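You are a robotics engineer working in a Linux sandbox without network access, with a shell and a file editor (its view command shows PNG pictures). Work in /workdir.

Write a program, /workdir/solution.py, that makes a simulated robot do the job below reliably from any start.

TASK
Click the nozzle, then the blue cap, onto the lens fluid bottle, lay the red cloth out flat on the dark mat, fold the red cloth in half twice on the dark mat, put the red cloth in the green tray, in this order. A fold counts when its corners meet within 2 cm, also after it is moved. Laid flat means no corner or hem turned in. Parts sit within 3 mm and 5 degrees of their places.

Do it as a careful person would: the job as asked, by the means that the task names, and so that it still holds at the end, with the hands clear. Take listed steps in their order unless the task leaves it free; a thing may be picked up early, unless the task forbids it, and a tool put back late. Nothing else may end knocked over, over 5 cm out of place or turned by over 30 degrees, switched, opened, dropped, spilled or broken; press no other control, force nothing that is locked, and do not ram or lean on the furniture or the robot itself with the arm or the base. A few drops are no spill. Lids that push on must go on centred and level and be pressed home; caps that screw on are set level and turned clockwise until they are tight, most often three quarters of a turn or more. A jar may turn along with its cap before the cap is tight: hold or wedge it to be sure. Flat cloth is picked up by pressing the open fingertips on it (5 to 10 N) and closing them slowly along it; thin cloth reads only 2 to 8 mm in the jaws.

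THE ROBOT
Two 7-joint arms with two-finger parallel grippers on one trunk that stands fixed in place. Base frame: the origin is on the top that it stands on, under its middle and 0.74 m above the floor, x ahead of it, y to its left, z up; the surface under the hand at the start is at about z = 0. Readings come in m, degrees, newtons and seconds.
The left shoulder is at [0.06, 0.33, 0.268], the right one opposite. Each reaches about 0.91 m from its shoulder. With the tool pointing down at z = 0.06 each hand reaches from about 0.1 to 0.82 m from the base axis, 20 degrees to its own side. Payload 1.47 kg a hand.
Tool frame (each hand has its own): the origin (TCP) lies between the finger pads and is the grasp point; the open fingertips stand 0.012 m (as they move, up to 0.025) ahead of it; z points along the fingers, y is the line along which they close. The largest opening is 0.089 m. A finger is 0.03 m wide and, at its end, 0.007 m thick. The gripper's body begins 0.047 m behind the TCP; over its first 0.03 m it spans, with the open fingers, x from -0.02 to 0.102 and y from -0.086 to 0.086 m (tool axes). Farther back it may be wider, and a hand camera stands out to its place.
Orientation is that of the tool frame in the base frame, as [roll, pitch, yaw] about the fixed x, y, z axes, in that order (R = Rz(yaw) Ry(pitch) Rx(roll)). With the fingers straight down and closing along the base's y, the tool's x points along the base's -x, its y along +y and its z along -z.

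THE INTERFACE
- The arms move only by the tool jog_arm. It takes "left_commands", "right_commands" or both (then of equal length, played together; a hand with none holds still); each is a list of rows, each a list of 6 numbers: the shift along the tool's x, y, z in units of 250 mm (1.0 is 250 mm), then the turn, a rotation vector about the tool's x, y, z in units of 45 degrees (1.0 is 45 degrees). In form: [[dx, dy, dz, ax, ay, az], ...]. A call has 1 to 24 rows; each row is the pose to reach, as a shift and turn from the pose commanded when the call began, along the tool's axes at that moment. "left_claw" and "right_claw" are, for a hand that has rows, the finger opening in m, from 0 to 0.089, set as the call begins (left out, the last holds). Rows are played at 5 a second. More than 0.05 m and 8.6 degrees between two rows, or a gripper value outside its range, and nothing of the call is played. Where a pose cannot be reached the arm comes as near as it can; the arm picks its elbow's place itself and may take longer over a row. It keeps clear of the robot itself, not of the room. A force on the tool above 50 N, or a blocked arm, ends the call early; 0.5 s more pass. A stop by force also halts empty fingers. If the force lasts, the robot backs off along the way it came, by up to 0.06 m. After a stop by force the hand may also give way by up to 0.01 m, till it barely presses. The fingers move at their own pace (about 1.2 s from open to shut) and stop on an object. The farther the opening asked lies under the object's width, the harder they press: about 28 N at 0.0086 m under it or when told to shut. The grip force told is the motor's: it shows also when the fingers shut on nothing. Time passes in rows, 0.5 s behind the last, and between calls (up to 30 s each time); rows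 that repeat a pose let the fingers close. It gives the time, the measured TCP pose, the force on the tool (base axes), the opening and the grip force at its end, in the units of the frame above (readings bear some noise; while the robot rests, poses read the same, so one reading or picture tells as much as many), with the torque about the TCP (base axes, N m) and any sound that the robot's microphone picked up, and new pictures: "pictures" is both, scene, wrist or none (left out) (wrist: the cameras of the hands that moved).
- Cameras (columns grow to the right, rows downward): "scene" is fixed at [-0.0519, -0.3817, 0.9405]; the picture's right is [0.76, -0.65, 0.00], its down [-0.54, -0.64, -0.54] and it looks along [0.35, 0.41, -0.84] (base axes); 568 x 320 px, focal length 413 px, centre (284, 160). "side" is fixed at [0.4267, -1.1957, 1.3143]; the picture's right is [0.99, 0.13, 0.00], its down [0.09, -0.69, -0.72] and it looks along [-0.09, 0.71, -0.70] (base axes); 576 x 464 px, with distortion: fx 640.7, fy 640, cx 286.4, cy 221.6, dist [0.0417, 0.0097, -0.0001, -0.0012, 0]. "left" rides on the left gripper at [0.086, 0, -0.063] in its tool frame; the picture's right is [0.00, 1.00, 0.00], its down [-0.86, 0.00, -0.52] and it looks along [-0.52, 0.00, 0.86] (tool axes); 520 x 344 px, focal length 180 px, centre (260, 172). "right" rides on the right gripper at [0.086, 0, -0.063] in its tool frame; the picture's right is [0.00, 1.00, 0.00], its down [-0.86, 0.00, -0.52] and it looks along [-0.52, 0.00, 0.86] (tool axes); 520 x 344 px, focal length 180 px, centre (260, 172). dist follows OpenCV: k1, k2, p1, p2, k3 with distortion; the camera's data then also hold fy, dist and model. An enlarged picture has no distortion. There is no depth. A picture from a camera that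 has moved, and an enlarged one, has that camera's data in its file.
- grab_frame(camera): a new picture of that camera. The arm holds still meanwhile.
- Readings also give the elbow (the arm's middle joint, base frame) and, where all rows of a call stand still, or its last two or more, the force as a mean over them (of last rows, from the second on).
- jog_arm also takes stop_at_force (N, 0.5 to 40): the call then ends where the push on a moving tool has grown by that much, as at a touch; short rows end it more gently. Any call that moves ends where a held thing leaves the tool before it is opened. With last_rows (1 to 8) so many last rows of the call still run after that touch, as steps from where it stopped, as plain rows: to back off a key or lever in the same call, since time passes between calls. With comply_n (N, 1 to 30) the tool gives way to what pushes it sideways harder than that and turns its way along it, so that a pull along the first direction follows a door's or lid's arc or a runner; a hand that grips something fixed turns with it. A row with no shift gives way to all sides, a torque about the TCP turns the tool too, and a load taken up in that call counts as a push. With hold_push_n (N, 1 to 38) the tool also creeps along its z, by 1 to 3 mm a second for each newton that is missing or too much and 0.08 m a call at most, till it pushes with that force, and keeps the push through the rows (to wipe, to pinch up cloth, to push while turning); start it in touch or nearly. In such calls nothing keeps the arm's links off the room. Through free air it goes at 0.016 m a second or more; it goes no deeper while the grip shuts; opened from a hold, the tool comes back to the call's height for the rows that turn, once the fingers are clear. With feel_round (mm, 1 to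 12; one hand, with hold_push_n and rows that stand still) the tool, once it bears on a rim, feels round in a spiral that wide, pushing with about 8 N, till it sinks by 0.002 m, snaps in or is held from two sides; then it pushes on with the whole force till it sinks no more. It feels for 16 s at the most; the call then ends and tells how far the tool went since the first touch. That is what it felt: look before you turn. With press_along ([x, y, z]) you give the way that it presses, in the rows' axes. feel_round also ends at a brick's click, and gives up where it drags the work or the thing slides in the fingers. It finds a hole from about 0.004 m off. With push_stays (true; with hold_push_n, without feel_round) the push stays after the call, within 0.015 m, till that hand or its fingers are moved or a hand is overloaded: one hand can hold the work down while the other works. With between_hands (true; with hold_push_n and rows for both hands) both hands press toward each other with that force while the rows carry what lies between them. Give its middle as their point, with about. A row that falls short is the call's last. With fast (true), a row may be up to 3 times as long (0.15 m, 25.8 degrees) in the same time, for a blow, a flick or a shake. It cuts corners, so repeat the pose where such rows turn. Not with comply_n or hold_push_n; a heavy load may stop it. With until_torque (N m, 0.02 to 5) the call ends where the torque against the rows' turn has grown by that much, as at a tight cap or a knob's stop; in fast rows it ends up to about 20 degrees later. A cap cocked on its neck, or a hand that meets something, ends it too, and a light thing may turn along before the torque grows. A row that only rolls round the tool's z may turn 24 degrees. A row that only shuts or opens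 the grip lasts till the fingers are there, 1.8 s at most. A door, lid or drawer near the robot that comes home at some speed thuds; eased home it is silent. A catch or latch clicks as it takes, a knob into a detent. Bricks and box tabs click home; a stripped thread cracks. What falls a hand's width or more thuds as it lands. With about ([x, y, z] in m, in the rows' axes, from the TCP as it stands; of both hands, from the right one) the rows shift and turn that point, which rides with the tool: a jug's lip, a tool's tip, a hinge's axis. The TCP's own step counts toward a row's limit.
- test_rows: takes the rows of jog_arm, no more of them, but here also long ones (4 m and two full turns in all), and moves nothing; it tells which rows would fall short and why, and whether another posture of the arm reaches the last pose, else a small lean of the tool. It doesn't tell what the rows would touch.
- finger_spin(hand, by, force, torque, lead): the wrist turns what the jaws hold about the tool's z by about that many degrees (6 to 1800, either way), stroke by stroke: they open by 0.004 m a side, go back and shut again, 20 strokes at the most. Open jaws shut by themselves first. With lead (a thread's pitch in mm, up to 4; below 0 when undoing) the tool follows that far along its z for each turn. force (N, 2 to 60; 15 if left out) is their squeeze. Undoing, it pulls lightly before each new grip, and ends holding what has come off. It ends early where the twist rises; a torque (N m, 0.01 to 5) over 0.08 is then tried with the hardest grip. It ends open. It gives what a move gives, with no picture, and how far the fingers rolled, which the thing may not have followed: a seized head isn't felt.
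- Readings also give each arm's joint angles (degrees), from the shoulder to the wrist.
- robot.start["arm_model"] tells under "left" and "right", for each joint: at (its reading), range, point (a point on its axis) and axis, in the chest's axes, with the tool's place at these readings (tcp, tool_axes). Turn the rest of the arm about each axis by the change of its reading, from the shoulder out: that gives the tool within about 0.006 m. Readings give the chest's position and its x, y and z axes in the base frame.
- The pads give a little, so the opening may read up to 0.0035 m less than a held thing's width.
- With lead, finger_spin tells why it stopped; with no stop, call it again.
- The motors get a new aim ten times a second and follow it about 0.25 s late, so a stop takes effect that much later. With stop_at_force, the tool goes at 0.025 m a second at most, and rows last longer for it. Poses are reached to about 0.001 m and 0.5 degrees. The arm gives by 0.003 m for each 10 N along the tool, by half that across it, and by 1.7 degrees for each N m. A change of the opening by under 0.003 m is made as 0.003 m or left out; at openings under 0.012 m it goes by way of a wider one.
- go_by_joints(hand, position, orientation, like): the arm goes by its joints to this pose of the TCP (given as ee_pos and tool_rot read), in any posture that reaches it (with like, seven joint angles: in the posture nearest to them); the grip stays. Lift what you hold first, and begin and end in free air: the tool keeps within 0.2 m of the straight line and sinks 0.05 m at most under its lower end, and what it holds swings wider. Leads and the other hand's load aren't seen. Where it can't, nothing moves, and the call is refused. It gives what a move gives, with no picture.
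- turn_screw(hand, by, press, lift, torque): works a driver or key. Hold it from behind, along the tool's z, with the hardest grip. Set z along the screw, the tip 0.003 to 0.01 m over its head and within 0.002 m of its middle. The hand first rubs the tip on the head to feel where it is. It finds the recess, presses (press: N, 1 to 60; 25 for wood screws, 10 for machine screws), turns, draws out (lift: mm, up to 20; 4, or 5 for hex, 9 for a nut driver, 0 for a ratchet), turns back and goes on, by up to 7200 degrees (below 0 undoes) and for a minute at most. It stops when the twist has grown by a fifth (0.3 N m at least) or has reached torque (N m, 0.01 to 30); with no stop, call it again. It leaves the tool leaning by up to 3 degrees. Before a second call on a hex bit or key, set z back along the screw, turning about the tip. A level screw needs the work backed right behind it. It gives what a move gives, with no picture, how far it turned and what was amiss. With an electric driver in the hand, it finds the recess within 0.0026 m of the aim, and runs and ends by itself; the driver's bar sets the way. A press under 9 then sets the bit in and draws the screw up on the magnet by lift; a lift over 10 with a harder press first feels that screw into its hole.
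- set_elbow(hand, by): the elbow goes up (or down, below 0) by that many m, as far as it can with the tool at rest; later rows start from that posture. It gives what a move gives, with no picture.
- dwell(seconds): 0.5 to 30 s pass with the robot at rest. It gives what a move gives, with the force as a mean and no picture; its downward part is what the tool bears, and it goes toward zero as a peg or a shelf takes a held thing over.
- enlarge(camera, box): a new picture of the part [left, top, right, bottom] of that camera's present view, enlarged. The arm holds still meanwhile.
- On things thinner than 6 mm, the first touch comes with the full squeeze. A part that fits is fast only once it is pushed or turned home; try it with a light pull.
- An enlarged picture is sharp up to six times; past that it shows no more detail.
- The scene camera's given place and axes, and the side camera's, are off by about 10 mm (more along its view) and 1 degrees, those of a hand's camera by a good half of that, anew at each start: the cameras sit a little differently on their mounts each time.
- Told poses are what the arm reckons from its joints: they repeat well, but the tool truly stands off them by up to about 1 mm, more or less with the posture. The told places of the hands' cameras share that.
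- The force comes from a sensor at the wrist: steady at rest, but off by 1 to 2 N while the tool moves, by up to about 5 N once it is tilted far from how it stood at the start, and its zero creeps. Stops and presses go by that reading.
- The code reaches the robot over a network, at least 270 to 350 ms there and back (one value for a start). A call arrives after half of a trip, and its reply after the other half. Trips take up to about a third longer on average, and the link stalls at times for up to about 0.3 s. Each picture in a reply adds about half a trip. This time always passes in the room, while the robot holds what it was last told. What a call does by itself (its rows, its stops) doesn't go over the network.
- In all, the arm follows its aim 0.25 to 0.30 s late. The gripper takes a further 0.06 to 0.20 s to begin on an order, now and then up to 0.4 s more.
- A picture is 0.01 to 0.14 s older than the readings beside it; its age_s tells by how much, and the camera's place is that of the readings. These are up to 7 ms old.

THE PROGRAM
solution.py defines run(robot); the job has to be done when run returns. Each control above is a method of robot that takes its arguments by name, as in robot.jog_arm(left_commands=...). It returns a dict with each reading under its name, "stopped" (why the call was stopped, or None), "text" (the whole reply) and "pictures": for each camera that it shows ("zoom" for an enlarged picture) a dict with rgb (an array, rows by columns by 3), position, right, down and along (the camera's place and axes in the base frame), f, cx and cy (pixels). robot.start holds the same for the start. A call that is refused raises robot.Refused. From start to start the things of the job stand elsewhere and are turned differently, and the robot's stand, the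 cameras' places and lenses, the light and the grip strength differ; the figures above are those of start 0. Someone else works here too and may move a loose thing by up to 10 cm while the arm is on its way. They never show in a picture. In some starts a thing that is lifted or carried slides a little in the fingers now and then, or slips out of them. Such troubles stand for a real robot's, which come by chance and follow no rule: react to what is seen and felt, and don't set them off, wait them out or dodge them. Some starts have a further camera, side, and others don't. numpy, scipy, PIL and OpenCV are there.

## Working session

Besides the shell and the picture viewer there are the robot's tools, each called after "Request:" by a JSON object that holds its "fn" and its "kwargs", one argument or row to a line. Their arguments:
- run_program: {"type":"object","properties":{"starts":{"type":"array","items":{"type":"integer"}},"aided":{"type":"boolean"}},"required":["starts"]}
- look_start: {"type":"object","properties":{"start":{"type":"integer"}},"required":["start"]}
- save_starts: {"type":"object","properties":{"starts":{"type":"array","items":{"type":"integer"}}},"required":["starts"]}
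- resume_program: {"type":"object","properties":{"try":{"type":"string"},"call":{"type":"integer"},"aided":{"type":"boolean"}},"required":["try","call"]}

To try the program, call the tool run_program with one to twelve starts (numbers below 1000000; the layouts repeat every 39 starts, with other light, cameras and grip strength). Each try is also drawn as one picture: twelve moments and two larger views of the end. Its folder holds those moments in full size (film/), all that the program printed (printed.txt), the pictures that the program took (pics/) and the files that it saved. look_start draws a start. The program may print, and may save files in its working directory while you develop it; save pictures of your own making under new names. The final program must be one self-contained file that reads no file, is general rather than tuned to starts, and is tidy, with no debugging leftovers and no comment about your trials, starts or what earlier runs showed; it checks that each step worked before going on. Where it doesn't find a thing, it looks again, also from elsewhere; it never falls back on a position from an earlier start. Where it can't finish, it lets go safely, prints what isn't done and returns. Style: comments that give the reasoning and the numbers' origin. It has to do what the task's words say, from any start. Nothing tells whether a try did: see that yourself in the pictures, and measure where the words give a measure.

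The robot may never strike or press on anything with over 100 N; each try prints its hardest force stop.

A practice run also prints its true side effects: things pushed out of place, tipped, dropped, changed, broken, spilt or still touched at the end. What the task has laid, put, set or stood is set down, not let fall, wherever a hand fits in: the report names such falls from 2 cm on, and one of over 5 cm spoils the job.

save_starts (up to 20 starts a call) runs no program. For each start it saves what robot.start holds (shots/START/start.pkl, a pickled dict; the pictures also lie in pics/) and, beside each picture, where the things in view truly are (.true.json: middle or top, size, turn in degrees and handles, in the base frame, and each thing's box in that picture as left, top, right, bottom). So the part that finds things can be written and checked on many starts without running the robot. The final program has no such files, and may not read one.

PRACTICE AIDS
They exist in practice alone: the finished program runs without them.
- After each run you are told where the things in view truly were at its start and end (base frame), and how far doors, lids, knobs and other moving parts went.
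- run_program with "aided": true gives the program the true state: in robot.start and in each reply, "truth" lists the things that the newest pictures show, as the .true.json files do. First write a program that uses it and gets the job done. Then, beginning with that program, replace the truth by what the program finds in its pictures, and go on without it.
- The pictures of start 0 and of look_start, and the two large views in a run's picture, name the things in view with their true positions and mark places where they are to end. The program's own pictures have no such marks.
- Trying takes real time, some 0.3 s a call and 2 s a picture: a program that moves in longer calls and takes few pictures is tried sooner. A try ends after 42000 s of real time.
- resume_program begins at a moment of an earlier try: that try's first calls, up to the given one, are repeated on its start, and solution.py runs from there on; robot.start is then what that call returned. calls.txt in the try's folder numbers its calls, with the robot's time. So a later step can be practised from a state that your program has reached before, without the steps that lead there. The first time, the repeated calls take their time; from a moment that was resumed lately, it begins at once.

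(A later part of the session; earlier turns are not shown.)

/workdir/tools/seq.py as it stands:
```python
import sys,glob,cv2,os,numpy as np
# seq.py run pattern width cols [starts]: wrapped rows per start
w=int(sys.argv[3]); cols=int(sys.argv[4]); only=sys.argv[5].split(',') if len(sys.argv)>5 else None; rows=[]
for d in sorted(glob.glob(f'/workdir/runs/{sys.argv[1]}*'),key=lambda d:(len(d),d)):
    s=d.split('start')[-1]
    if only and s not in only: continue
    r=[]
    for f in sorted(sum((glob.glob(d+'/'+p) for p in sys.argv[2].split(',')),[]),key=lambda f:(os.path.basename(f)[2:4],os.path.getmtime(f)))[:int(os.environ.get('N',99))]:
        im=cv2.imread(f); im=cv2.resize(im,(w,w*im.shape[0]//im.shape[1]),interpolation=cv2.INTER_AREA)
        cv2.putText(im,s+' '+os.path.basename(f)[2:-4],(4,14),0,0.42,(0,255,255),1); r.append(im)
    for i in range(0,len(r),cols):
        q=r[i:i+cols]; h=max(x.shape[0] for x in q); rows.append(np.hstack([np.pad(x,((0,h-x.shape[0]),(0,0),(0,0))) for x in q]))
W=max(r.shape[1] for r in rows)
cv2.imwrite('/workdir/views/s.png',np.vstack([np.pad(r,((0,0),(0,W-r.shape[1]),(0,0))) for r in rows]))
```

```bash
cd /workdir; for s in 5 11 26 9 7; do echo "== $s"; grep -E '^(ST |STAGE|FLICK)' runs/083_start$s/log.txt | cut -c1-150 | sed 's/FLICK \(....\).*/FLICK \1/' | grep -v FLICK; done; grep -h FLICK runs/083_start*/log.txt | cut -c1-12 | sort | uniq -c
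```

```text
== 5
STAGE flat
STAGE strip spread 8 True box [149.4 299.3] miss 3.0
ST hung   way   5  17 -17  -5 | u  16  13 -22  -6 | z  -4   1   7  -3 | OI  10 FB  35  22 | ptp 38 spread 49 | at -29 -186 w 44
ST flung  way -13  22 -14   4 | u  16   5 -19  -2 | z  -1  -1   2  -1 | OI  14 FB  23  18 | ptp 35 spread 43 | at -29 -90 w 44
ST free   way -12  14  -7   5 | u  16   5 -17  -5 | z  -2  -2   5  -2 | OI  11 FB  22  21 | ptp 33 spread 34 | at -27 -172 w 223
STAGE packet spread 34 False box [158.  163.8] miss 21.3
ST hung   way  -4  17 -11  -1 | u  13  12 -24  -1 | z -10   6   1   3 | OI  12 FB  35  14 | ptp 37 spread 46 | at -36 -174 w 39
ST flung  way  -9  27  -6 -11 | u  14   3 -17   0 | z  -2  -3   6  -2 | OI  14 FB  21  13 | ptp 31 spread 40 | at -39 -90 w 39
ST free   way  -8  19  -3  -8 | u  15  -1 -14   1 | z  -2  -2   6  -2 | OI  15 FB  13  14 | ptp 29 spread 31 | at -16 -172 w 221
STAGE packet spread 31 False box [159.2 160.9] miss 13.4
ST hung   way   2  20 -18  -4 | u  11   7 -17  -1 | z  -7   8   2  -5 | OI  10 FB  24  11 | ptp 28 spread 46 | at -20 -178 w 28
ST flung  way  -8  28  -7 -13 | u   9   7 -16  -0 | z  -2  -3   6  -2 | OI   9 FB  23   9 | ptp 25 spread 43 | at -35 -89 w 28
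ST free   way  -6  17  -2  -9 | u  10   1 -13   2 | z  -2  -2   5  -2 | OI  12 FB  14   8 | ptp 23 spread 26 | at -14 -172 w 221
STAGE packet spread 26 False box [156.6 158.9] miss 9.0
ST hung   way   4  21 -21  -5 | u   8  10 -16  -2 | z  -6   6   4  -5 | OI   6 FB  27   9 | ptp 27 spread 50 | at -44 -172 w 28
ST flung  way  -7  24  -6 -11 | u   5   7 -12   0 | z  -2  -3   6  -2 | OI   5 FB  20   4 | ptp 20 spread 37 | at -56 -89 w 28
ST free   way  -6  18  -3  -9 | u   7   0 -10   3 | z  -2  -2   5  -2 | OI  10 FB  11   4 | ptp 18 spread 27 | at -20 -172 w 221
STAGE packet spread 27 False box [155.6 156. ] miss 7.4
ST hung   way   3  20 -19  -4 | u   9   7 -16   0 | z  -5   7   2  -5 | OI   9 FB  22   9 | ptp 24 spread 45 | at -22 -177 w 28
ST flung  way -10  16  -9   3 | u  13   9 -20  -1 | z   0   0   0   0 | OI  12 FB  29  14 | ptp 33 spread 38 | at -24 -95 w 28
ST free   way   1   0   1  -2 | u  12   3 -12  -2 | z  -2  -2   7  -2 | OI  10 FB  15  14 | ptp 24 spread 26 | at  -2 -168 w 221
STAGE tray spread 26 False box [155.1 160.6] miss 12.2
ST hung   way   7  20 -23  -4 | u   6   2 -11   3 | z  -3  -1   6  -3 | OI   9 FB  13   3 | ptp 17 spread 45 | at -43 -179 w 28
ST flung  way  -1  19  -6 -12 | u   8   7 -18   2 | z  -0  -0   1  -0 | OI  10 FB  25   6 | ptp 26 spread 35 | at -40 -95 w 28
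ST free   way   0   1   2  -4 | u   3  -3  -7   7 | z  -1  -2   6  -2 | OI  10 FB   4  -3 | ptp 13 spread 17 | at -24 -168 w 216
STAGE tray spread 17 False box [153.1 155. ] miss 6.7
== 11
STAGE flat
STAGE strip spread 5 True box [148.1 303.8] miss 2.9
ST hung   way  11   9 -12  -8 | u   8  -7  -6   6 | z  -2  -2   2   0 | OI  13 FB  -1   2 | ptp 15 spread 27 | at  -9 -186 w 32
ST flung  way  17  16 -18 -15 | u   7 -13  -6  11 | z  -1   0   0   0 | OI  18 FB  -7  -4 | ptp 24 spread 39 | at -17 -91 w 32
ST free   way  13   0  -5  -8 | u   9  -8  -7   5 | z   0   0   0   0 | OI  14 FB  -1   4 | ptp 17 spread 24 | at -15 -174 w 224
STAGE packet spread 24 False box [150.5 158.9] miss 9.9
ST hung   way   8   7 -11  -4 | u   7  -7  -5   5 | z   6   0   1  -7 | OI  12 FB  -2   1 | ptp 14 spread 23 | at -30 -177 w 38
ST flung  way  14   7  -9 -12 | u   7  -8  -5   6 | z   0   0   0   0 | OI  13 FB  -3   1 | ptp 15 spread 26 | at -38 -91 w 38
ST free   way  12   2  -5  -9 | u   5  -9  -2   6 | z  -0  -0   1  -0 | OI  11 FB  -6  -1 | ptp 15 spread 21 | at -16 -174 w 221
STAGE packet spread 21 False box [150.5 159.8] miss 8.2
ST hung   way  10   8 -12  -6 | u   7  -5  -5   2 | z   5  -2   1  -4 | OI  10 FB  -1   5 | ptp 13 spread 25 | at -15 -180 w 32
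ST flung  way   8   6  -7  -8 | u   3  -3  -4   4 | z  -3  -2   3   3 | OI   7 FB   1  -1 | ptp  8 spread 18 | at -25 -89 w 32
ST free   way  -1   5  -0  -4 | u   3  -3  -3   3 | z  -0  -0   1  -0 | OI   6 FB   0   0 | ptp  6 spread 11 | at -20 -174 w 221
STAGE packet spread 11 True box [149.2 155.6] miss 5.2
ST hung   way   7   7 -10  -4 | u   4  -5  -4   5 | z  -0   3   2  -4 | OI   9 FB  -1  -0 | ptp 10 spread 19 | at -32 -178 w 38
ST flung  way  11   4  -7  -8 | u   6 -10  -1   4 | z  -0  -0   2  -0 | OI  10 FB  -9   2 | ptp 16 spread 20 | at -37 -94 w 38
ST free   way  -1   3   0  -3 | u   3  -8   0   5 | z  -1  -1   1   0 | OI   8 FB  -8  -1 | ptp 13 spread 14 | at  -2 -169 w 221
STAGE tray spread 14 False box [152.5 156. ] miss 7.7
== 26
STAGE flat
STAGE strip spread 6 True box [149.2 302.3] miss 2.3
ST hung   way  10  15 -13 -13 | u  -2  -6   2   6 | z  -1   1   2  -3 | OI   4 FB  -8  -8 | ptp 12 spread 30 | at -10 -188 w 43
ST flung  way  15  30 -30 -14 | u  -0   2   5  -7 | z  -1  -1   4  -1 | OI  -7 FB  -3   6 | ptp 11 spread 60 | at -13 -90 w 43
ST free   way  -1   6  -0  -5 | u  -2  -3   2   3 | z  -0  -0   1  -0 | OI   1 FB  -6  -6 | ptp  6 spread 12 | at  -9 -174 w 223
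STAGE packet spread 12 True box [150.7 153.7] miss 3.7
ST hung   way   8   9  -9  -7 | u  -3  -3   5   1 | z  -1   1   3  -3 | OI  -2 FB  -8  -5 | ptp  8 spread 20 | at -35 -178 w 29
ST flung  way  10  11  -9 -11 | u  -1  -2   2   0 | z  -2  -1   3  -1 | OI  -0 FB  -5  -1 | ptp  5 spread 21 | at -40 -94 w 31
ST free   way  -1   4   1  -3 | u  -1  -6   4   3 | z  -0  -0   1  -0 | OI   2 FB -10  -4 | ptp 10 spread 11 | at   8 -170 w 221
STAGE tray spread 11 True box [150.9 153.2] miss 5.8
== 9
STAGE flat
STAGE strip spread 5 True box [148.7 298.9] miss 3.7
ST hung   way   8   8 -14  -3 | u   7 -10  -1   5 | z  -3   7   2  -5 | OI  12 FB  -9   1 | ptp 17 spread 24 | at -16 -184 w 32
ST flung  way  21   8 -11 -17 | u   8  -7 -10   9 | z   0   0   0   0 | OI  17 FB   2  -1 | ptp 18 spread 37 | at -27 -91 w 32
ST free   way  14   4  -5 -13 | u  12 -10  -8   5 | z   0   0   0   0 | OI  18 FB  -1   7 | ptp 22 spread 28 | at -17 -174 w 225
STAGE packet spread 28 False box [152.8 162.5] miss 9.3
ST hung   way  10  11 -17  -5 | u   9  -2  -6  -1 | z   7  -1   3  -9 | OI   8 FB   4  11 | ptp 16 spread 31 | at -43 -169 w 27
ST flung  way  14  11 -10 -14 | u   8  -9  -1   2 | z   0   0   0   0 | OI  10 FB  -8   6 | ptp 17 spread 29 | at -49 -91 w 27
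ST free   way  11   3  -3 -10 | u   7  -9  -0   3 | z  -0  -0   2  -0 | OI  10 FB  -9   4 | ptp 16 spread 22 | at -31 -174 w 220
STAGE packet spread 22 True box [149.2 156.6] miss 4.5
ST hung   way   8   8 -12  -5 | u   6  -5  -4   4 | z   8  -1   1  -8 | OI   9 FB  -1   2 | ptp 11 spread 23 | at -29 -176 w 27
ST flung  way  10   4  -4 -11 | u  10  -5  -7   2 | z  -0  -0   1  -0 | OI  12 FB   2   8 | ptp 17 spread 22 | at -53 -95 w 27
ST free   way  -4   5   3  -4 | u   5  -7  -2   4 | z  -1  -4   3   1 | OI   9 FB  -5   1 | ptp 12 spread 15 | at -35 -166 w 220
STAGE tray spread 15 False box [149.7 159.4] miss 5.2
== 7
STAGE flat
STAGE strip spread 6 True box [152.  304.1] miss 4.1
ST hung   way  10  15 -13 -12 | u  -1  -7  -1   8 | z   2  -0   1  -2 | OI   8 FB  -6  -9 | ptp 16 spread 31 | at -20 -186 w 29
ST flung  way  24  31 -33 -21 | u  12 -12  -0   1 | z  -1  -1   2  -1 | OI  12 FB -12  11 | ptp 24 spread 66 | at -26 -90 w 29
ST free   way   3   4  -3  -4 | u   1  -3  -2   3 | z   0   0   0   0 | OI   5 FB  -1  -2 | ptp  6 spread 10 | at -22 -174 w 221
STAGE packet spread 10 True box [153.3 153.3] miss 3.5
ST hung   way   8  11 -10 -10 | u   4  -6  -0   3 | z   2  -1   0  -2 | OI   6 FB  -6   1 | ptp 10 spread 23 | at -45 -178 w 31
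ST flung  way  12  20 -17 -14 | u   8 -11   3   0 | z   0   0   0   0 | OI   8 FB -15   8 | ptp 19 spread 40 | at -40 -95 w 31
ST free   way  -1   2  -1  -0 | u   3  -6   3   0 | z  -0  -0   1  -0 | OI   3 FB  -8   2 | ptp  8 spread  9 | at -14 -170 w 221
STAGE tray spread 9 True box [152.3 152.5] miss 7.1
      6 FLICK 2.0 ti
      1 FLICK 2.0999
      4 FLICK 2.1000
      2 FLICK 2.1999
      1 FLICK 2.3000
      2 FLICK 2.5 ti
      1 FLICK 2.7000
```

```bash
cd /workdir && N=16 python3 tools/seq.py 083 'v_*flat*' 240 8 25,3,6,22; cat dev/flatten.py
```

```text
PATIENCE = 3000     # seconds of the robot's time after which no new attempt on the cloth is begun


def grips_at(shape, tip, toward):
    """Places to pinch a tip, each with the azimuth of the ridge that the jaws will raise; the best first."""
    arms = sorted(tip.arms, key=lambda arm: -arm @ toward)
    if tip.square or (shape.layered and 72 < tip.angle < 108):
        # A square corner is taken just inside one hem, best with the ridge along the line that will be
        # pulled taut; a tab stays under the outer finger, which later draws the ridge out again.
        grips = [(tip.xy + along * (0.013 + tip.turned_in) + across * 0.031, azimuth(-along))
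                 for along, across in (arms, arms[::-1])]
        grips = [grip for grip in grips if shape.depth(grip[0]) > 0.007]
        if grips:
            return grips
    # Otherwise go in toward the bulk of the cloth nearby: a crease made close to a corner stays as a dog-ear.
    cloth = shape.plan.place(np.argwhere(shape.mask)[::5, ::-1])
    inward = unit(cloth[np.linalg.norm(cloth - tip.xy, axis=1) < 0.06].mean(axis=0) - tip.xy)
    if tip.angle > 140:
        return [(tip.xy + inward * 0.031, azimuth(inward) + 90 + turn) for turn in (0, 30, -30)]
    return [(tip.xy + inward * 0.045, azimuth(-inward) + turn) for turn in (0, 35, -35)]


def pair_worth(shape, a, b):
    """How well two tips promise to open the cloth. Best are the two ends of one hem."""
    length, worth = dist(a.xy, b.xy), 0.0
    for tip, other in ((a, b), (b, a)):
        aside = np.degrees(np.arccos(np.clip(max(arm @ unit(other.xy - tip.xy) for arm in tip.arms), -1, 1)))
        worth += tip.chance * np.interp(aside, (12, 35), (2.0, 1.0))
    # Tips farther apart than a hem is long would fold the cloth to a triangle.
    return worth + np.interp(length, (0.15, 0.27, 0.305, 0.33), (0.0, 1.0, 1.0, -0.5 if shape.area < 0.4 * SIDE ** 2 else -2.5))


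def hem_pairs(shape, corner):
    """(worth, corner, point) for points part of the way along a corner's two hems.

    Hung from such a pair, the cloth lets the corner's other hem fall straight, which brings out the next corner.
    """
    for way, length in itertools.product((1, -1), (0.17, 0.2, 0.145)):
        along = shape.follow(corner, way)
        beyond = along[np.linalg.norm(shape.line[along] - corner.xy, axis=1) > length]
        if len(beyond):
            point = Tip(shape, beyond[0])
            point.angle, point.chance = 180, 0.0
            point.k = "h"  #DEV
            # Of a heap, hardly any other tip is what it seems.
            yield 2 * corner.chance + 8 * min(shape.straight_run(corner, way), 0.15) - 3 * abs(length - 0.17) \
                + (0.7 if shape.area < 0.4 * SIDE ** 2 else -0.4), corner, point


def tip_pairs(shape):
    """(worth, tip, tip) for all ways to take up a cloth that isn't open yet."""
    pairs = [(pair_worth(shape, a, b), a, b) for a, b in itertools.combinations(shape.tips, 2)]
    return pairs + [pair for tip in shape.tips if tip.chance > 0.4 for pair in hem_pairs(shape, tip)]


def side_pairs(shape, avoid):
    """(worth, corner, corner) for the four sides of an open cloth. The side toward `avoid` had better hang free."""
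    tips = [shape.corner_tip(k) for k in range(4)]
    return [(5 + a.chance + b.chance - (a.turned_in > 0) - (b.turned_in > 0) - unit(a.xy + b.xy - 2 * shape.middle) @ avoid, a, b)
            for a, b in zip(tips, np.roll(tips, -1))]


class Flattener(ClothWork):
    """Lays the cloth out flat on the mat."""

    def __init__(self, bench):
        super().__init__(bench)
        self.random = np.random.default_rng(0)
        self.begin()
        # The flat cloth is to lie as far right as tray and bottle allow, for the right arm's reach.
        mat = self.room.mat
        for y in np.arange(max(mat.middle[1] - 0.06, 0.10), mat.middle[1] + 0.08, 0.01):
            sheet = Rectangle((0.41, y), 0, (SIDE + 0.08, SIDE))
            hem = np.linspace(*sheet.corners()[2:], 9)
            if self.room.tray.outside(hem).min() > 0.04 and sheet.outside(self.room.things["bottle"]) > 0.07:
                break
        self.place = sheet.middle

    def begin(self):
        self.areas, self.missed = [], []        # the areas that led to a hang, and where a pinch came up empty
        self.chanciness = 0.0                   # grows with every hang, so that no choice is repeated for ever
        self.rehung = 0                         # how often the open cloth has been hung anew with this face up
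        self.forget_lie()

    def forget_lie(self):
        """Drop what is known about the way the cloth lies now."""
        self.last_held, self.held_side, self.turned = [], np.zeros(2), False
        self.swept, self.swept_ears, self.pulls = [], [], 0

    def lay_flat(self, loose):
        """Spread the cloth by its best corners until it lies open, then sweep out what is left.

        After a fold that failed, `loose` tells where the cloth's own corners lie.
        """
        self.begin()
        for count in itertools.count():
            if self.bench.reading["time"] > PATIENCE:
                raise Failed("the cloth would not lie flat")
            shape = self.view(tag="flat")
            try:
                if count == 0 and loose and shape.area < 0.6 * SIDE ** 2:
                    self.unfold(shape, loose)
                elif not self.lies_open(shape):
                    self.open_up(shape)
                elif not self.touch_up(shape, 0.0001 * np.clip(count - 12, 0, 20)):
                    return shape
            except Setback as setback:
                print("Trying again:", setback)

    def lies_open(self, shape):
        # Turned over, the cloth has the strip that was held lying on its top, and is that much shorter.
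        area, side = (0.64, 0.18) if self.turned else (0.78, 0.21)
        return shape.area > area * SIDE ** 2 and shape.sides.min() > side and shape.missing.max() < 0.06

    def unfold(self, shape, loose):
        """Lift a strip by the top layer at its two loose corners, or a packet at its one."""
        shape.layered = True
        for tip in shape.tips:
            tip.chance = np.exp(-min(dist(tip.xy, xy) for xy in loose) / 0.06)
        self.hang_anew(shape, tip_pairs(shape) if len(loose) == 2 else [])

    def open_up(self, shape):
        """Hang a cloth that lies in folds from its most promising tips."""
        area = shape.area / SIDE ** 2
        stuck = any(area < before + 0.03 for before in self.areas[-1:])
        self.areas.append(area)
        self.rehung = 0
        if area < 0.6 and len(self.areas) > 3 and max(self.areas[-3:]) < max(self.areas[:-3]) + 0.03:
            # Three times in vain: the hands keep taking several layers at once. Hung from one layer, the others drop.
            shape.layered, self.areas = True, []
            return self.hang_anew(shape, [])
        # The same two tips again would only bring the same result.
        self.hang_anew(shape, [(worth - 2.0 * (stuck and self.was_held(a.xy) and self.was_held(b.xy)), a, b)
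                               for worth, a, b in tip_pairs(shape)])

    def was_held(self, xy):
        return any(dist(xy, held) < 0.07 for held in self.last_held)

    def touch_up(self, shape, slack):
        """Do the one thing that the open cloth needs most. False if it lies flat already.

        Creases add up with handling and shorten the cloth, so its measures may fall short by some slack.
        """
        on_mat = self.room.mat.outside(shape.line).max() < 0 < self.room.tray.outside(shape.line).min() - 0.005
        faults, turn_over = self.faults(shape, 0.02), False
        LOG("FAULTS", [(round(1000 * f[0]), f[1], f[2]) for f in faults if f[0] > 0.008], "angles", shape.angles.round(), "on mat", on_mat, "rehung", self.rehung)  #DEV
        # A large flap falls open when the cloth hangs; a small one has set, and is swept open if it lies on top.
        if on_mat and (self.turned or self.rehung or max(self.faults(shape, 0.16))[0] < 0.028):
            if self.sweep_ear(shape):
                return True
            if not self.turned and not shape.ears.any():
                if self.sweep_worst(shape, faults):
                    return True
                # Creases shorten a lane a little, but a turned hem costs 15 mm and 5 % of the area.
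                if max(faults)[0] < 0.015 + slack:
                    self.pulls += 1
                    if self.pulls <= 3 and self.square_up(shape):
                        return True
                    if shape.diagonals.min() > DIAGONAL - 0.01 - slack and shape.hems.min() > SIDE - 0.01 - slack \
                            and shape.area > (SIDE - 0.0007 - slack) ** 2:
                        return False
            # What has hung free and been swept, and is still there, is folded under: it has to come to the top.
            has_set = any(not self.was_held(corner) for corner in shape.corners[shape.ears & (shape.angles > 119)])
            turn_over = not self.turned and (has_set or self.rehung >= 2 and (shape.ears.any() or max(faults)[0] > 0.012))
        self.rehung, self.areas = 0 if turn_over else self.rehung + 1, []
        self.hang_anew(shape, side_pairs(shape, self.held_side * (3.0 if self.turned else 0.4)), turn_over)
        return True

    def hang_anew(self, shape, pairs, turn_over=False):
        """Spread the cloth by two tips, or if no two can be had, fetch it by one."""
        for poses, path, way in itertools.islice(self.plan_spread(shape, pairs, turn_over), 4):
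            if self.feasible(poses, path):
                return self.spread(poses, path, way, shape.layered, turn_over)
        self.fetch(shape)

    def feasible(self, poses, path):
        """Bring the hands over their grips, and ask the robot whether it could go on from there."""
        try:
            self.hover(poses)
        except Setback:
            return False
        return self.bench.can_go({hand: [poses[hand]] + steps for hand, steps in by_hand(path).items()})

    def fetch(self, shape):
        """Lift the cloth by one tip, so that it unfolds by its weight, and draw it out on the mat."""
        options = []
        for tip in shape.tips:
            worth = tip.chance + 0.2 * self.random.random()
            for xy, ridge in grips_at(shape, tip, tip.arms[0])[:2]:
                for hand in HANDS:
                    for yaw in (ridge, ridge + 180):
                        pose = astride(hand, xy, yaw)
                        # In the end the cloth trails behind the hand as it lay, with the same face up.
                        last = pose.yaw + wrap(azimuth(-self.DRAW[hand]) - azimuth(tip.inward))
                        twist = abs(last - arm_azimuth(hand, self.place))
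                        if self.grip_room({hand: pose}) > 0:
                            cost = np.linalg.norm(pose.lean) / 30 + max(twist - 100, 0) / 200 + arm_radius(hand, xy)
                            options.append((worth - cost - 30 * strain({hand: pose}), hand, pose, last))
        if not options:
            raise Failed("the cloth shows no tip to take it by")
        _, hand, pose, last = max(options, key=lambda option: option[0])
        mark(self, [pose.xy], "fetch " + hand[0]); LOG("FETCH", hand)  #DEV
        self.hover({hand: pose})
        if self.pinch({hand: pose}, shape.layered):
            self.forget_lie()
            self.draw_out(hand, last)
        else:
            self.withdraw([hand])

    DRAW = {"left": heading(80), "right": heading(-80)}     # each hand draws toward its own side

    def draw_out(self, hand, yaw):
        """Carry the cloth, hanging from one hand, to the other side of the mat and draw it back across."""
        bench, way = self.bench, self.DRAW[hand]
        held = bench.aim[hand].but(lean=(0, 0))
        yaw = np.clip(yaw, *(arm_azimuth(hand, self.place) + np.array([-125, 125])))
        middle = self.room.mat.middle
        ends = [Pose(self.place + way * 0.15 + (-0.05, 0.03 + aside), 0.03, yaw) for aside in np.arange(0, 0.08, 0.01)]
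        end = max(ends, key=lambda end: min(self.room.margin({hand: within_reach(hand, end.but(xy=end.xy + way * 0.02))}), 0.008)).xy
        start = end - way * 0.335
        start[1] = np.clip(start[1], middle[1] - 0.13, bench.parking["left"].xy[1] - 0.22)
        # Hanging by a corner the cloth is 0.41 m long; from 0.54 m it clears the bottle.
        high = [held.but(z=0.25), held.but(z=0.54), Pose((held.xy + start) / 2, 0.54, (held.yaw + yaw) / 2),
                Pose(start, 0.48, yaw)]
        self.carry([{hand: pose} for pose in high], rest=5)
        low = [Pose(start + way * 0.01, 0.40, yaw)] + [Pose(end + way * run, z, yaw) for run, z in ((-0.025, 0.07), (0.005, 0.045), (0, 0.03))]
        self.carry([{hand: pose} for pose in low], speed=0.15)
        self.unpinch([hand], way)
        self.room.things["cloth"] = self.place

    def plan_spread(self, shape, offers, turn_over):
        """Grips on pairs of tips that the two hands can take, with the way to carry them; the most promising first."""
        pairs = []
        for worth, a, b in offers:
            missed = sum(min(dist(xy, a.xy), dist(xy, b.xy)) < 0.05 for xy in self.missed)
            # The arms are cramped where they draw the cloth toward the robot.
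            cramped = shape.area > 0.5 * SIDE ** 2 and unit(2 * shape.middle - a.xy - b.xy)[0] > 0.4 and not turn_over
            if dist(a.xy, b.xy) > 0.12 and worth > 0:
                pairs.append((worth + self.chanciness * self.random.random() - missed - 0.7 * cramped, a, b))
        self.chanciness = min(self.chanciness + 0.1, 0.5)
        for _, a, b in sorted(pairs, key=lambda pair: -pair[0])[:12]:
            ways = [*self.ways_to_hang(shape, a, b, turn_over), *self.ways_to_hang(shape, b, a, turn_over)]
            if ways:
                LOG("PAIR", a.k, b.k, round(dist(a.xy, b.xy), 2), "worth %.2f" % _, "over", turn_over)  #DEV
                yield max(ways, key=lambda option: option[0])[1:]

    def stances(self, shape, hand, tip, toward):
        """(cost, pose) for the ways in which a hand can stand on a tip."""
        for rank, (xy, ridge) in enumerate(grips_at(shape, tip, toward)):
            for flip, lean in itertools.product((0, 180), (0, 12)):
                # Hands that stand close have to lean away from each other.
                pose = astride(hand, xy, ridge + flip, heading(ridge) * lean * np.sign(heading(ridge) @ toward))
                if self.grip_room({hand: pose}) > 0.002:
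                    yield rank / 200 + flip / 90000 + np.linalg.norm(pose.lean) / 1500, pose

    def ways_to_hang(self, shape, left, right, turn_over):
        """Workable ways (score, grips, path, direction of the lay) for these tips in these hands."""
        line = unit(left.xy - right.xy)
        if abs(wrap(90 - azimuth(line))) > 115:
            return
        stances = itertools.product(self.stances(shape, "left", left, -line), self.stances(shape, "right", right, line))
        grips = ((a + b, dict(zip(HANDS, poses))) for (a, b), poses in
                 sorted((tuple(zip(*pair)) for pair in stances), key=lambda pair: sum(pair[0])))
        for cost, poses in itertools.islice((grip for grip in grips if self.grip_room(grip[1]) > 0.002), 6):
            # Drawn on the way that it already trails, the cloth keeps the same face up.
            middle, turn = midpoint(poses), wrap(90 - bearing(poses))
            way = 1 if ((middle - shape.middle) @ heading(-turn) > -0.02) != turn_over else -1
            hang = np.array([0.225 if way > 0 else self.room.mat.middle[0] + 0.18, self.place[1]])
            # Off the mat the cloth goes up first, to pass over the bottle.
            shares = np.linspace(0, 1, 7) ** (1 if self.room.mat.outside(shape.middle) < 0 else 2.2)
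            slack = np.clip(width(poses) - 0.2, 0, 0.02)
            path = [carried(upright(poses), middle + (hang - middle) * t, z, turn * t, -slack)
                    for t, z in zip(shares, (0.14, 0.25, 0.36, 0.38, 0.38, 0.38, 0.38))]
            # Near the end of its range a wrist stops turning along, and the cloth twists instead.
            twist = 0.0
            for step, share in zip(path, shares):
                for hand, limits in (("left", (-150, 140)), ("right", (-105, 190))):
                    free, middle_yaw = step[hand].yaw, arm_azimuth(hand, step[hand].xy)
                    yaw = free + (np.clip(free, *limits) - free) * min(1, 3 * share)
                    step[hand].yaw = np.clip(yaw, middle_yaw - 163, middle_yaw + 163)
                    twist = max(twist, abs(step[hand].yaw - free))
            steps = [poses] + [eased(step) for step in path]
            halfway = [{hand: a[hand].toward(b[hand], 0.5) for hand in HANDS} for a, b in zip(steps, steps[1:])]
            room = min(self.path_room(path), *(self.room.margin(step) + 0.005 for step in halfway))
            if room > 0.002:
                room = min(room, 0.01) + min(self.path_room(self.lay_path(path[-1], way, self.place[1])[-1:]), 0) / 2
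                yield room + way / 300 - (abs(turn) + 10 * twist) / 30000 - cost, poses, path, way

    @staticmethod
    def lay_path(poses, way, y):
        """Steps that draw the hanging cloth down; the last is where the hands end after letting go.

        Its lower hem hangs 0.275 m under the hands and first skims the mat, which uncurls it. Drawing
        it 0.035 m farther than it is long pulls it straight. The hands land moving a little
        backward, so that the tab beyond the jaws is not tucked under.
        """
        steps = ((0.0, 0.285), (0.08, 0.258), (0.16, 0.2), (0.225, 0.12), (0.285, 0.045), (0.282, 0.03), (0.305, 0.03))
        return [carried(upright(poses), np.array([midpoint(poses)[0] + way * run, y]), z) for run, z in steps]

    def pull_taut(self):
        """Part the hands until the cloth between them pulls with 2 N, then ease off."""
        bench = self.bench
        poses = dict(bench.aim)
        middle, z = midpoint(poses), poses["left"].z
        # Grips on opposite corners are 0.35 m apart; a pull along that line would skew the weave.
        bench.move(carried(poses, middle, z, wider=0.34 - width(poses)), speed=0.025, stop_at_force=2)
        return carried(poses, middle, z, wider=width(bench.aim) - 0.005 - width(poses))

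    def spread(self, poses, path, way, layered, turn_over):
        """Hang the cloth from two tips, pull them apart and draw it down flat across the mat."""
        bench = self.bench
        mark(self, [p.xy for p in poses.values()], "way %d" % way); LOG("WAY", way)  #DEV
        held = self.pinch(poses, layered)
        self.missed = [] if len(held) == 2 else self.missed + [poses[hand].xy for hand in HANDS if hand not in held]
        if len(held) < 2:
            return self.unpinch(HANDS)
        self.forget_lie()
        self.carry(path)
        taut = self.pull_taut()
        held = self.holding(HANDS)
        LOG("TAUT %.3f" % width(taut), held)  #DEV
        if len(held) < 2:
            for hand in HANDS:
                if hand not in held:
                    bench.park(hand)
            for hand in held:
                self.draw_out(hand, bench.aim[hand].yaw)
            return
        bench.move(taut, rest=5)
        lays = [self.lay_path(taut, way, self.place[1] + aside) for aside in np.arange(0, 0.09, 0.01)]
        lay = max(lays, key=lambda lay: min(self.path_room(lay[3:]), 0.008))
        # The arms cut corners, so they rest before they turn back.
        self.carry(lay[:-2], speed=0.15, rest=1)
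        self.carry(lay[-2:-1], speed=0.06)
        self.last_held, self.held_side, self.turned = [pose.xy for pose in lay[-1].values()], np.array([way, 0.0]), turn_over
        self.unpinch(HANDS, self.held_side)
        self.room.things["cloth"] = midpoint(lay[-1]) - self.held_side * 0.13

    @staticmethod
    def faults(shape, inset):
        """(shortfall, side, share) for the lanes along the middle and so far inside both hems, toward each side."""
        return [(SIDE - np.ptp(shape.span(*shape.lane(side, share))), side, share)
                for side in range(4) for share in (inset, 0.5, 1 - inset)]

    def sweep_ear(self, shape):
        """Sweep once along a hem and out over a dog-ear. True if anything was done."""
        for k in np.flatnonzero(shape.ears):
            corner = shape.corners[k]
            under_strip = self.turned and (corner - shape.middle) @ self.held_side > 0
            if under_strip or any(dist(corner, xy) < 0.06 for xy in self.swept_ears):
                continue
            self.swept_ears.append(corner)
            # The hands work best side by side.
            lanes = sorted((shape.lane(k, 0.06), shape.lane(k - 1, 0.94)), key=lambda lane: abs(lane[1][0] - lane[0][0]))
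            if self.sweep_lane(shape, *lanes[0], 1.5 * shape.missing[k]):
                return True
        return False

    def sweep_worst(self, shape, faults):
        """Sweep along the lane that falls shortest, unless that has proved of no use. True if anything was done."""
        options, swept = [], self.swept
        for shortfall, side, share in faults:
            start, end = shape.lane(side, share)
            # The fault lies at the end where the outline falls back, or else where the shading is uneven.
            cut = dist(start, end) - shape.span(start, end)[1]
            start, end = shape.lane(side, np.clip(share, 0.06, 0.94))
            way = unit(end - start)
            rough = shape.roughness(end - way * 0.08, end - way * 0.006)
            in_vain = [was for xy, along, was in swept if was < shortfall + 0.004
                       and dist(xy, end) < 0.06 and (along @ way > 0.7 or shortfall > 0.014)]
            if shortfall > 0.008 and not in_vain and sum(was < shortfall + 0.004 for _, _, was in swept[-2:]) < 2:
                options.append((shortfall + 2 * cut + rough / 50 + 0.004 * way @ self.held_side, shortfall, start, end))
        for _, shortfall, start, end in sorted(options, key=lambda option: -option[0]) if len(swept) < 6 else []:
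            if self.sweep_lane(shape, start, end, shortfall):
                swept.append((end, unit(end - start), shortfall))
                return True
        return False

    def sweep_lane(self, shape, start, end, shortfall):
        """Sweep out a lane's far end, with both hands or else with one. False if there is no room for either."""
        way, length = unit(end - start), dist(start, end)
        # The finger starts behind the free edge of anything that is folded back, as far as the
        # 0.125 m between the hands allow, and runs out past the hem.
        pin = np.clip(length - 0.2, 0.022, 0.045)
        begin = max(length - shortfall - 0.035, pin + 0.125)
        return self.sweep(*(start + way * run for run in (pin, begin, min(SIDE + 0.012, length + 0.07))), shape.middle) \
            or self.smooth(end - way * (min(shortfall, 0.03) + 0.025), way)

    def smooth(self, start, way):
        """Press the shut fingers on the cloth and open them: the rear one holds it, the front one sweeps."""
        bench, opening, options = self.bench, 0.069, []
        for hand, turn in itertools.product(HANDS, (90, -90)):
            first = astride(hand, start, azimuth(way) + turn)
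            last = first.but(xy=first.xy + way * opening / 2)
            room = min(self.grip_room({hand: first}), self.grip_room({hand: last}))
            options.append((min(room, 0.015) - strain({hand: first}) - (room < 0), room, hand, first, last))
        _, room, hand, first, last = max(options, key=lambda option: option[0])
        LOG("SMOOTH room %.3f" % room, hand, start, way)  #DEV
        if room < 0:
            return False
        mark(self, [start, start + way * opening], "smooth")  #DEV
        self.hover({hand: first})
        self.set_on({hand: first}, 0.012)
        bench.stay([hand], 2, hold_push_n=5)
        # The fingertips draw back as they part; in steps, the push keeps up with that.
        for share in (0.4, 0.7, 1.0):
            bench.move({hand: first.toward(last, share).but(z=bench.aim[hand].z)},
                       speed=0.035, rest=1, hold_push_n=5, claw=share * opening)
        self.withdraw([hand])
        return True

    def sweep(self, pin, start, end, middle):
        """Hold the cloth down with one hand and slide the other's fingertips over it. False if they can't."""
        bench, way, options = self.bench, unit(end - start), []
        inward = left_of(way) * np.sign(left_of(way) @ (middle - pin))
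        # The arms don't cross.
        hands = [hand for hand, side in zip(HANDS, (1, -1)) if side * (end - pin)[1] > -0.08]
        for hand, (inset, back) in itertools.product(hands, ((0.0, 0), (0.0, 14), (0.03, 14))):
            # The hand that holds may lean back toward its shoulder, out of the other arm's way.
            held = heading(arm_azimuth(OTHER[hand], pin)) * back
            for lean, side, turn in np.ndindex(3, 2, 4):
                poses = {hand: by_fingertips(hand, start, azimuth(way) + 90 + 180 * side, way * 12 * lean),
                         OTHER[hand]: by_fingertips(OTHER[hand], pin + inward * inset, azimuth(way) + 90 * turn, held)}
                last = within_reach(hand, poses[hand].but(xy=poses[hand].xy + end - start))
                room = min(self.grip_room(poses), self.grip_room({**poses, hand: last}))
                options.append((min(room, 0.015) - strain(poses) - inset / 3 - (room < 0), room, hand, poses, last))
        _, room, hand, poses, last = max(options, key=lambda option: option[0])
        LOG("SWEEP room %.3f" % room, hand, start, end)  #DEV
        if room < 0:
            return False
        mark(self, [start, end], "sweep")  #DEV
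        self.hover(poses)
        self.set_on(poses, 0.012)
        bench.stay([OTHER[hand]], 3, hold_push_n=8)
        bench.stay([hand], 2, hold_push_n=3)
        bench.move({hand: last.but(z=bench.aim[hand].z)}, speed=0.04, rest=1, hold_push_n=3)
        # A finger that drags much harder than it presses has caught in a wrinkle, and would lift the cloth.
        if -bench.force(hand)[:2] @ way > 5:
            LOG("SNAG", bench.force(hand))  #DEV
            bench.shift([hand], -way * 0.015, 0.003, speed=0.05)
            bench.stay(HANDS, 2, claw=0.025)
        self.withdraw(HANDS)
        return True

    def square_up(self, shape):
        """Pull the shorter diagonal out: a woven cloth keeps a skew, which would part the folded corners."""
        diagonals = shape.diagonals
        LOG("SKEW", diagonals)  #DEV
        if np.ptp(diagonals) < 0.007 and diagonals.min() > DIAGONAL - 0.008:
            return False
        ends = shape.corners[int(np.argmin(diagonals))::2]
        for a, b in (ends, ends[::-1]):
            way = unit(b - a)
            if self.sweep(a + way * 0.04, b - way * 0.04, b + way * (np.ptp(diagonals) / 2 + 0.006 - 0.04), shape.middle):
                return True
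        return False
```

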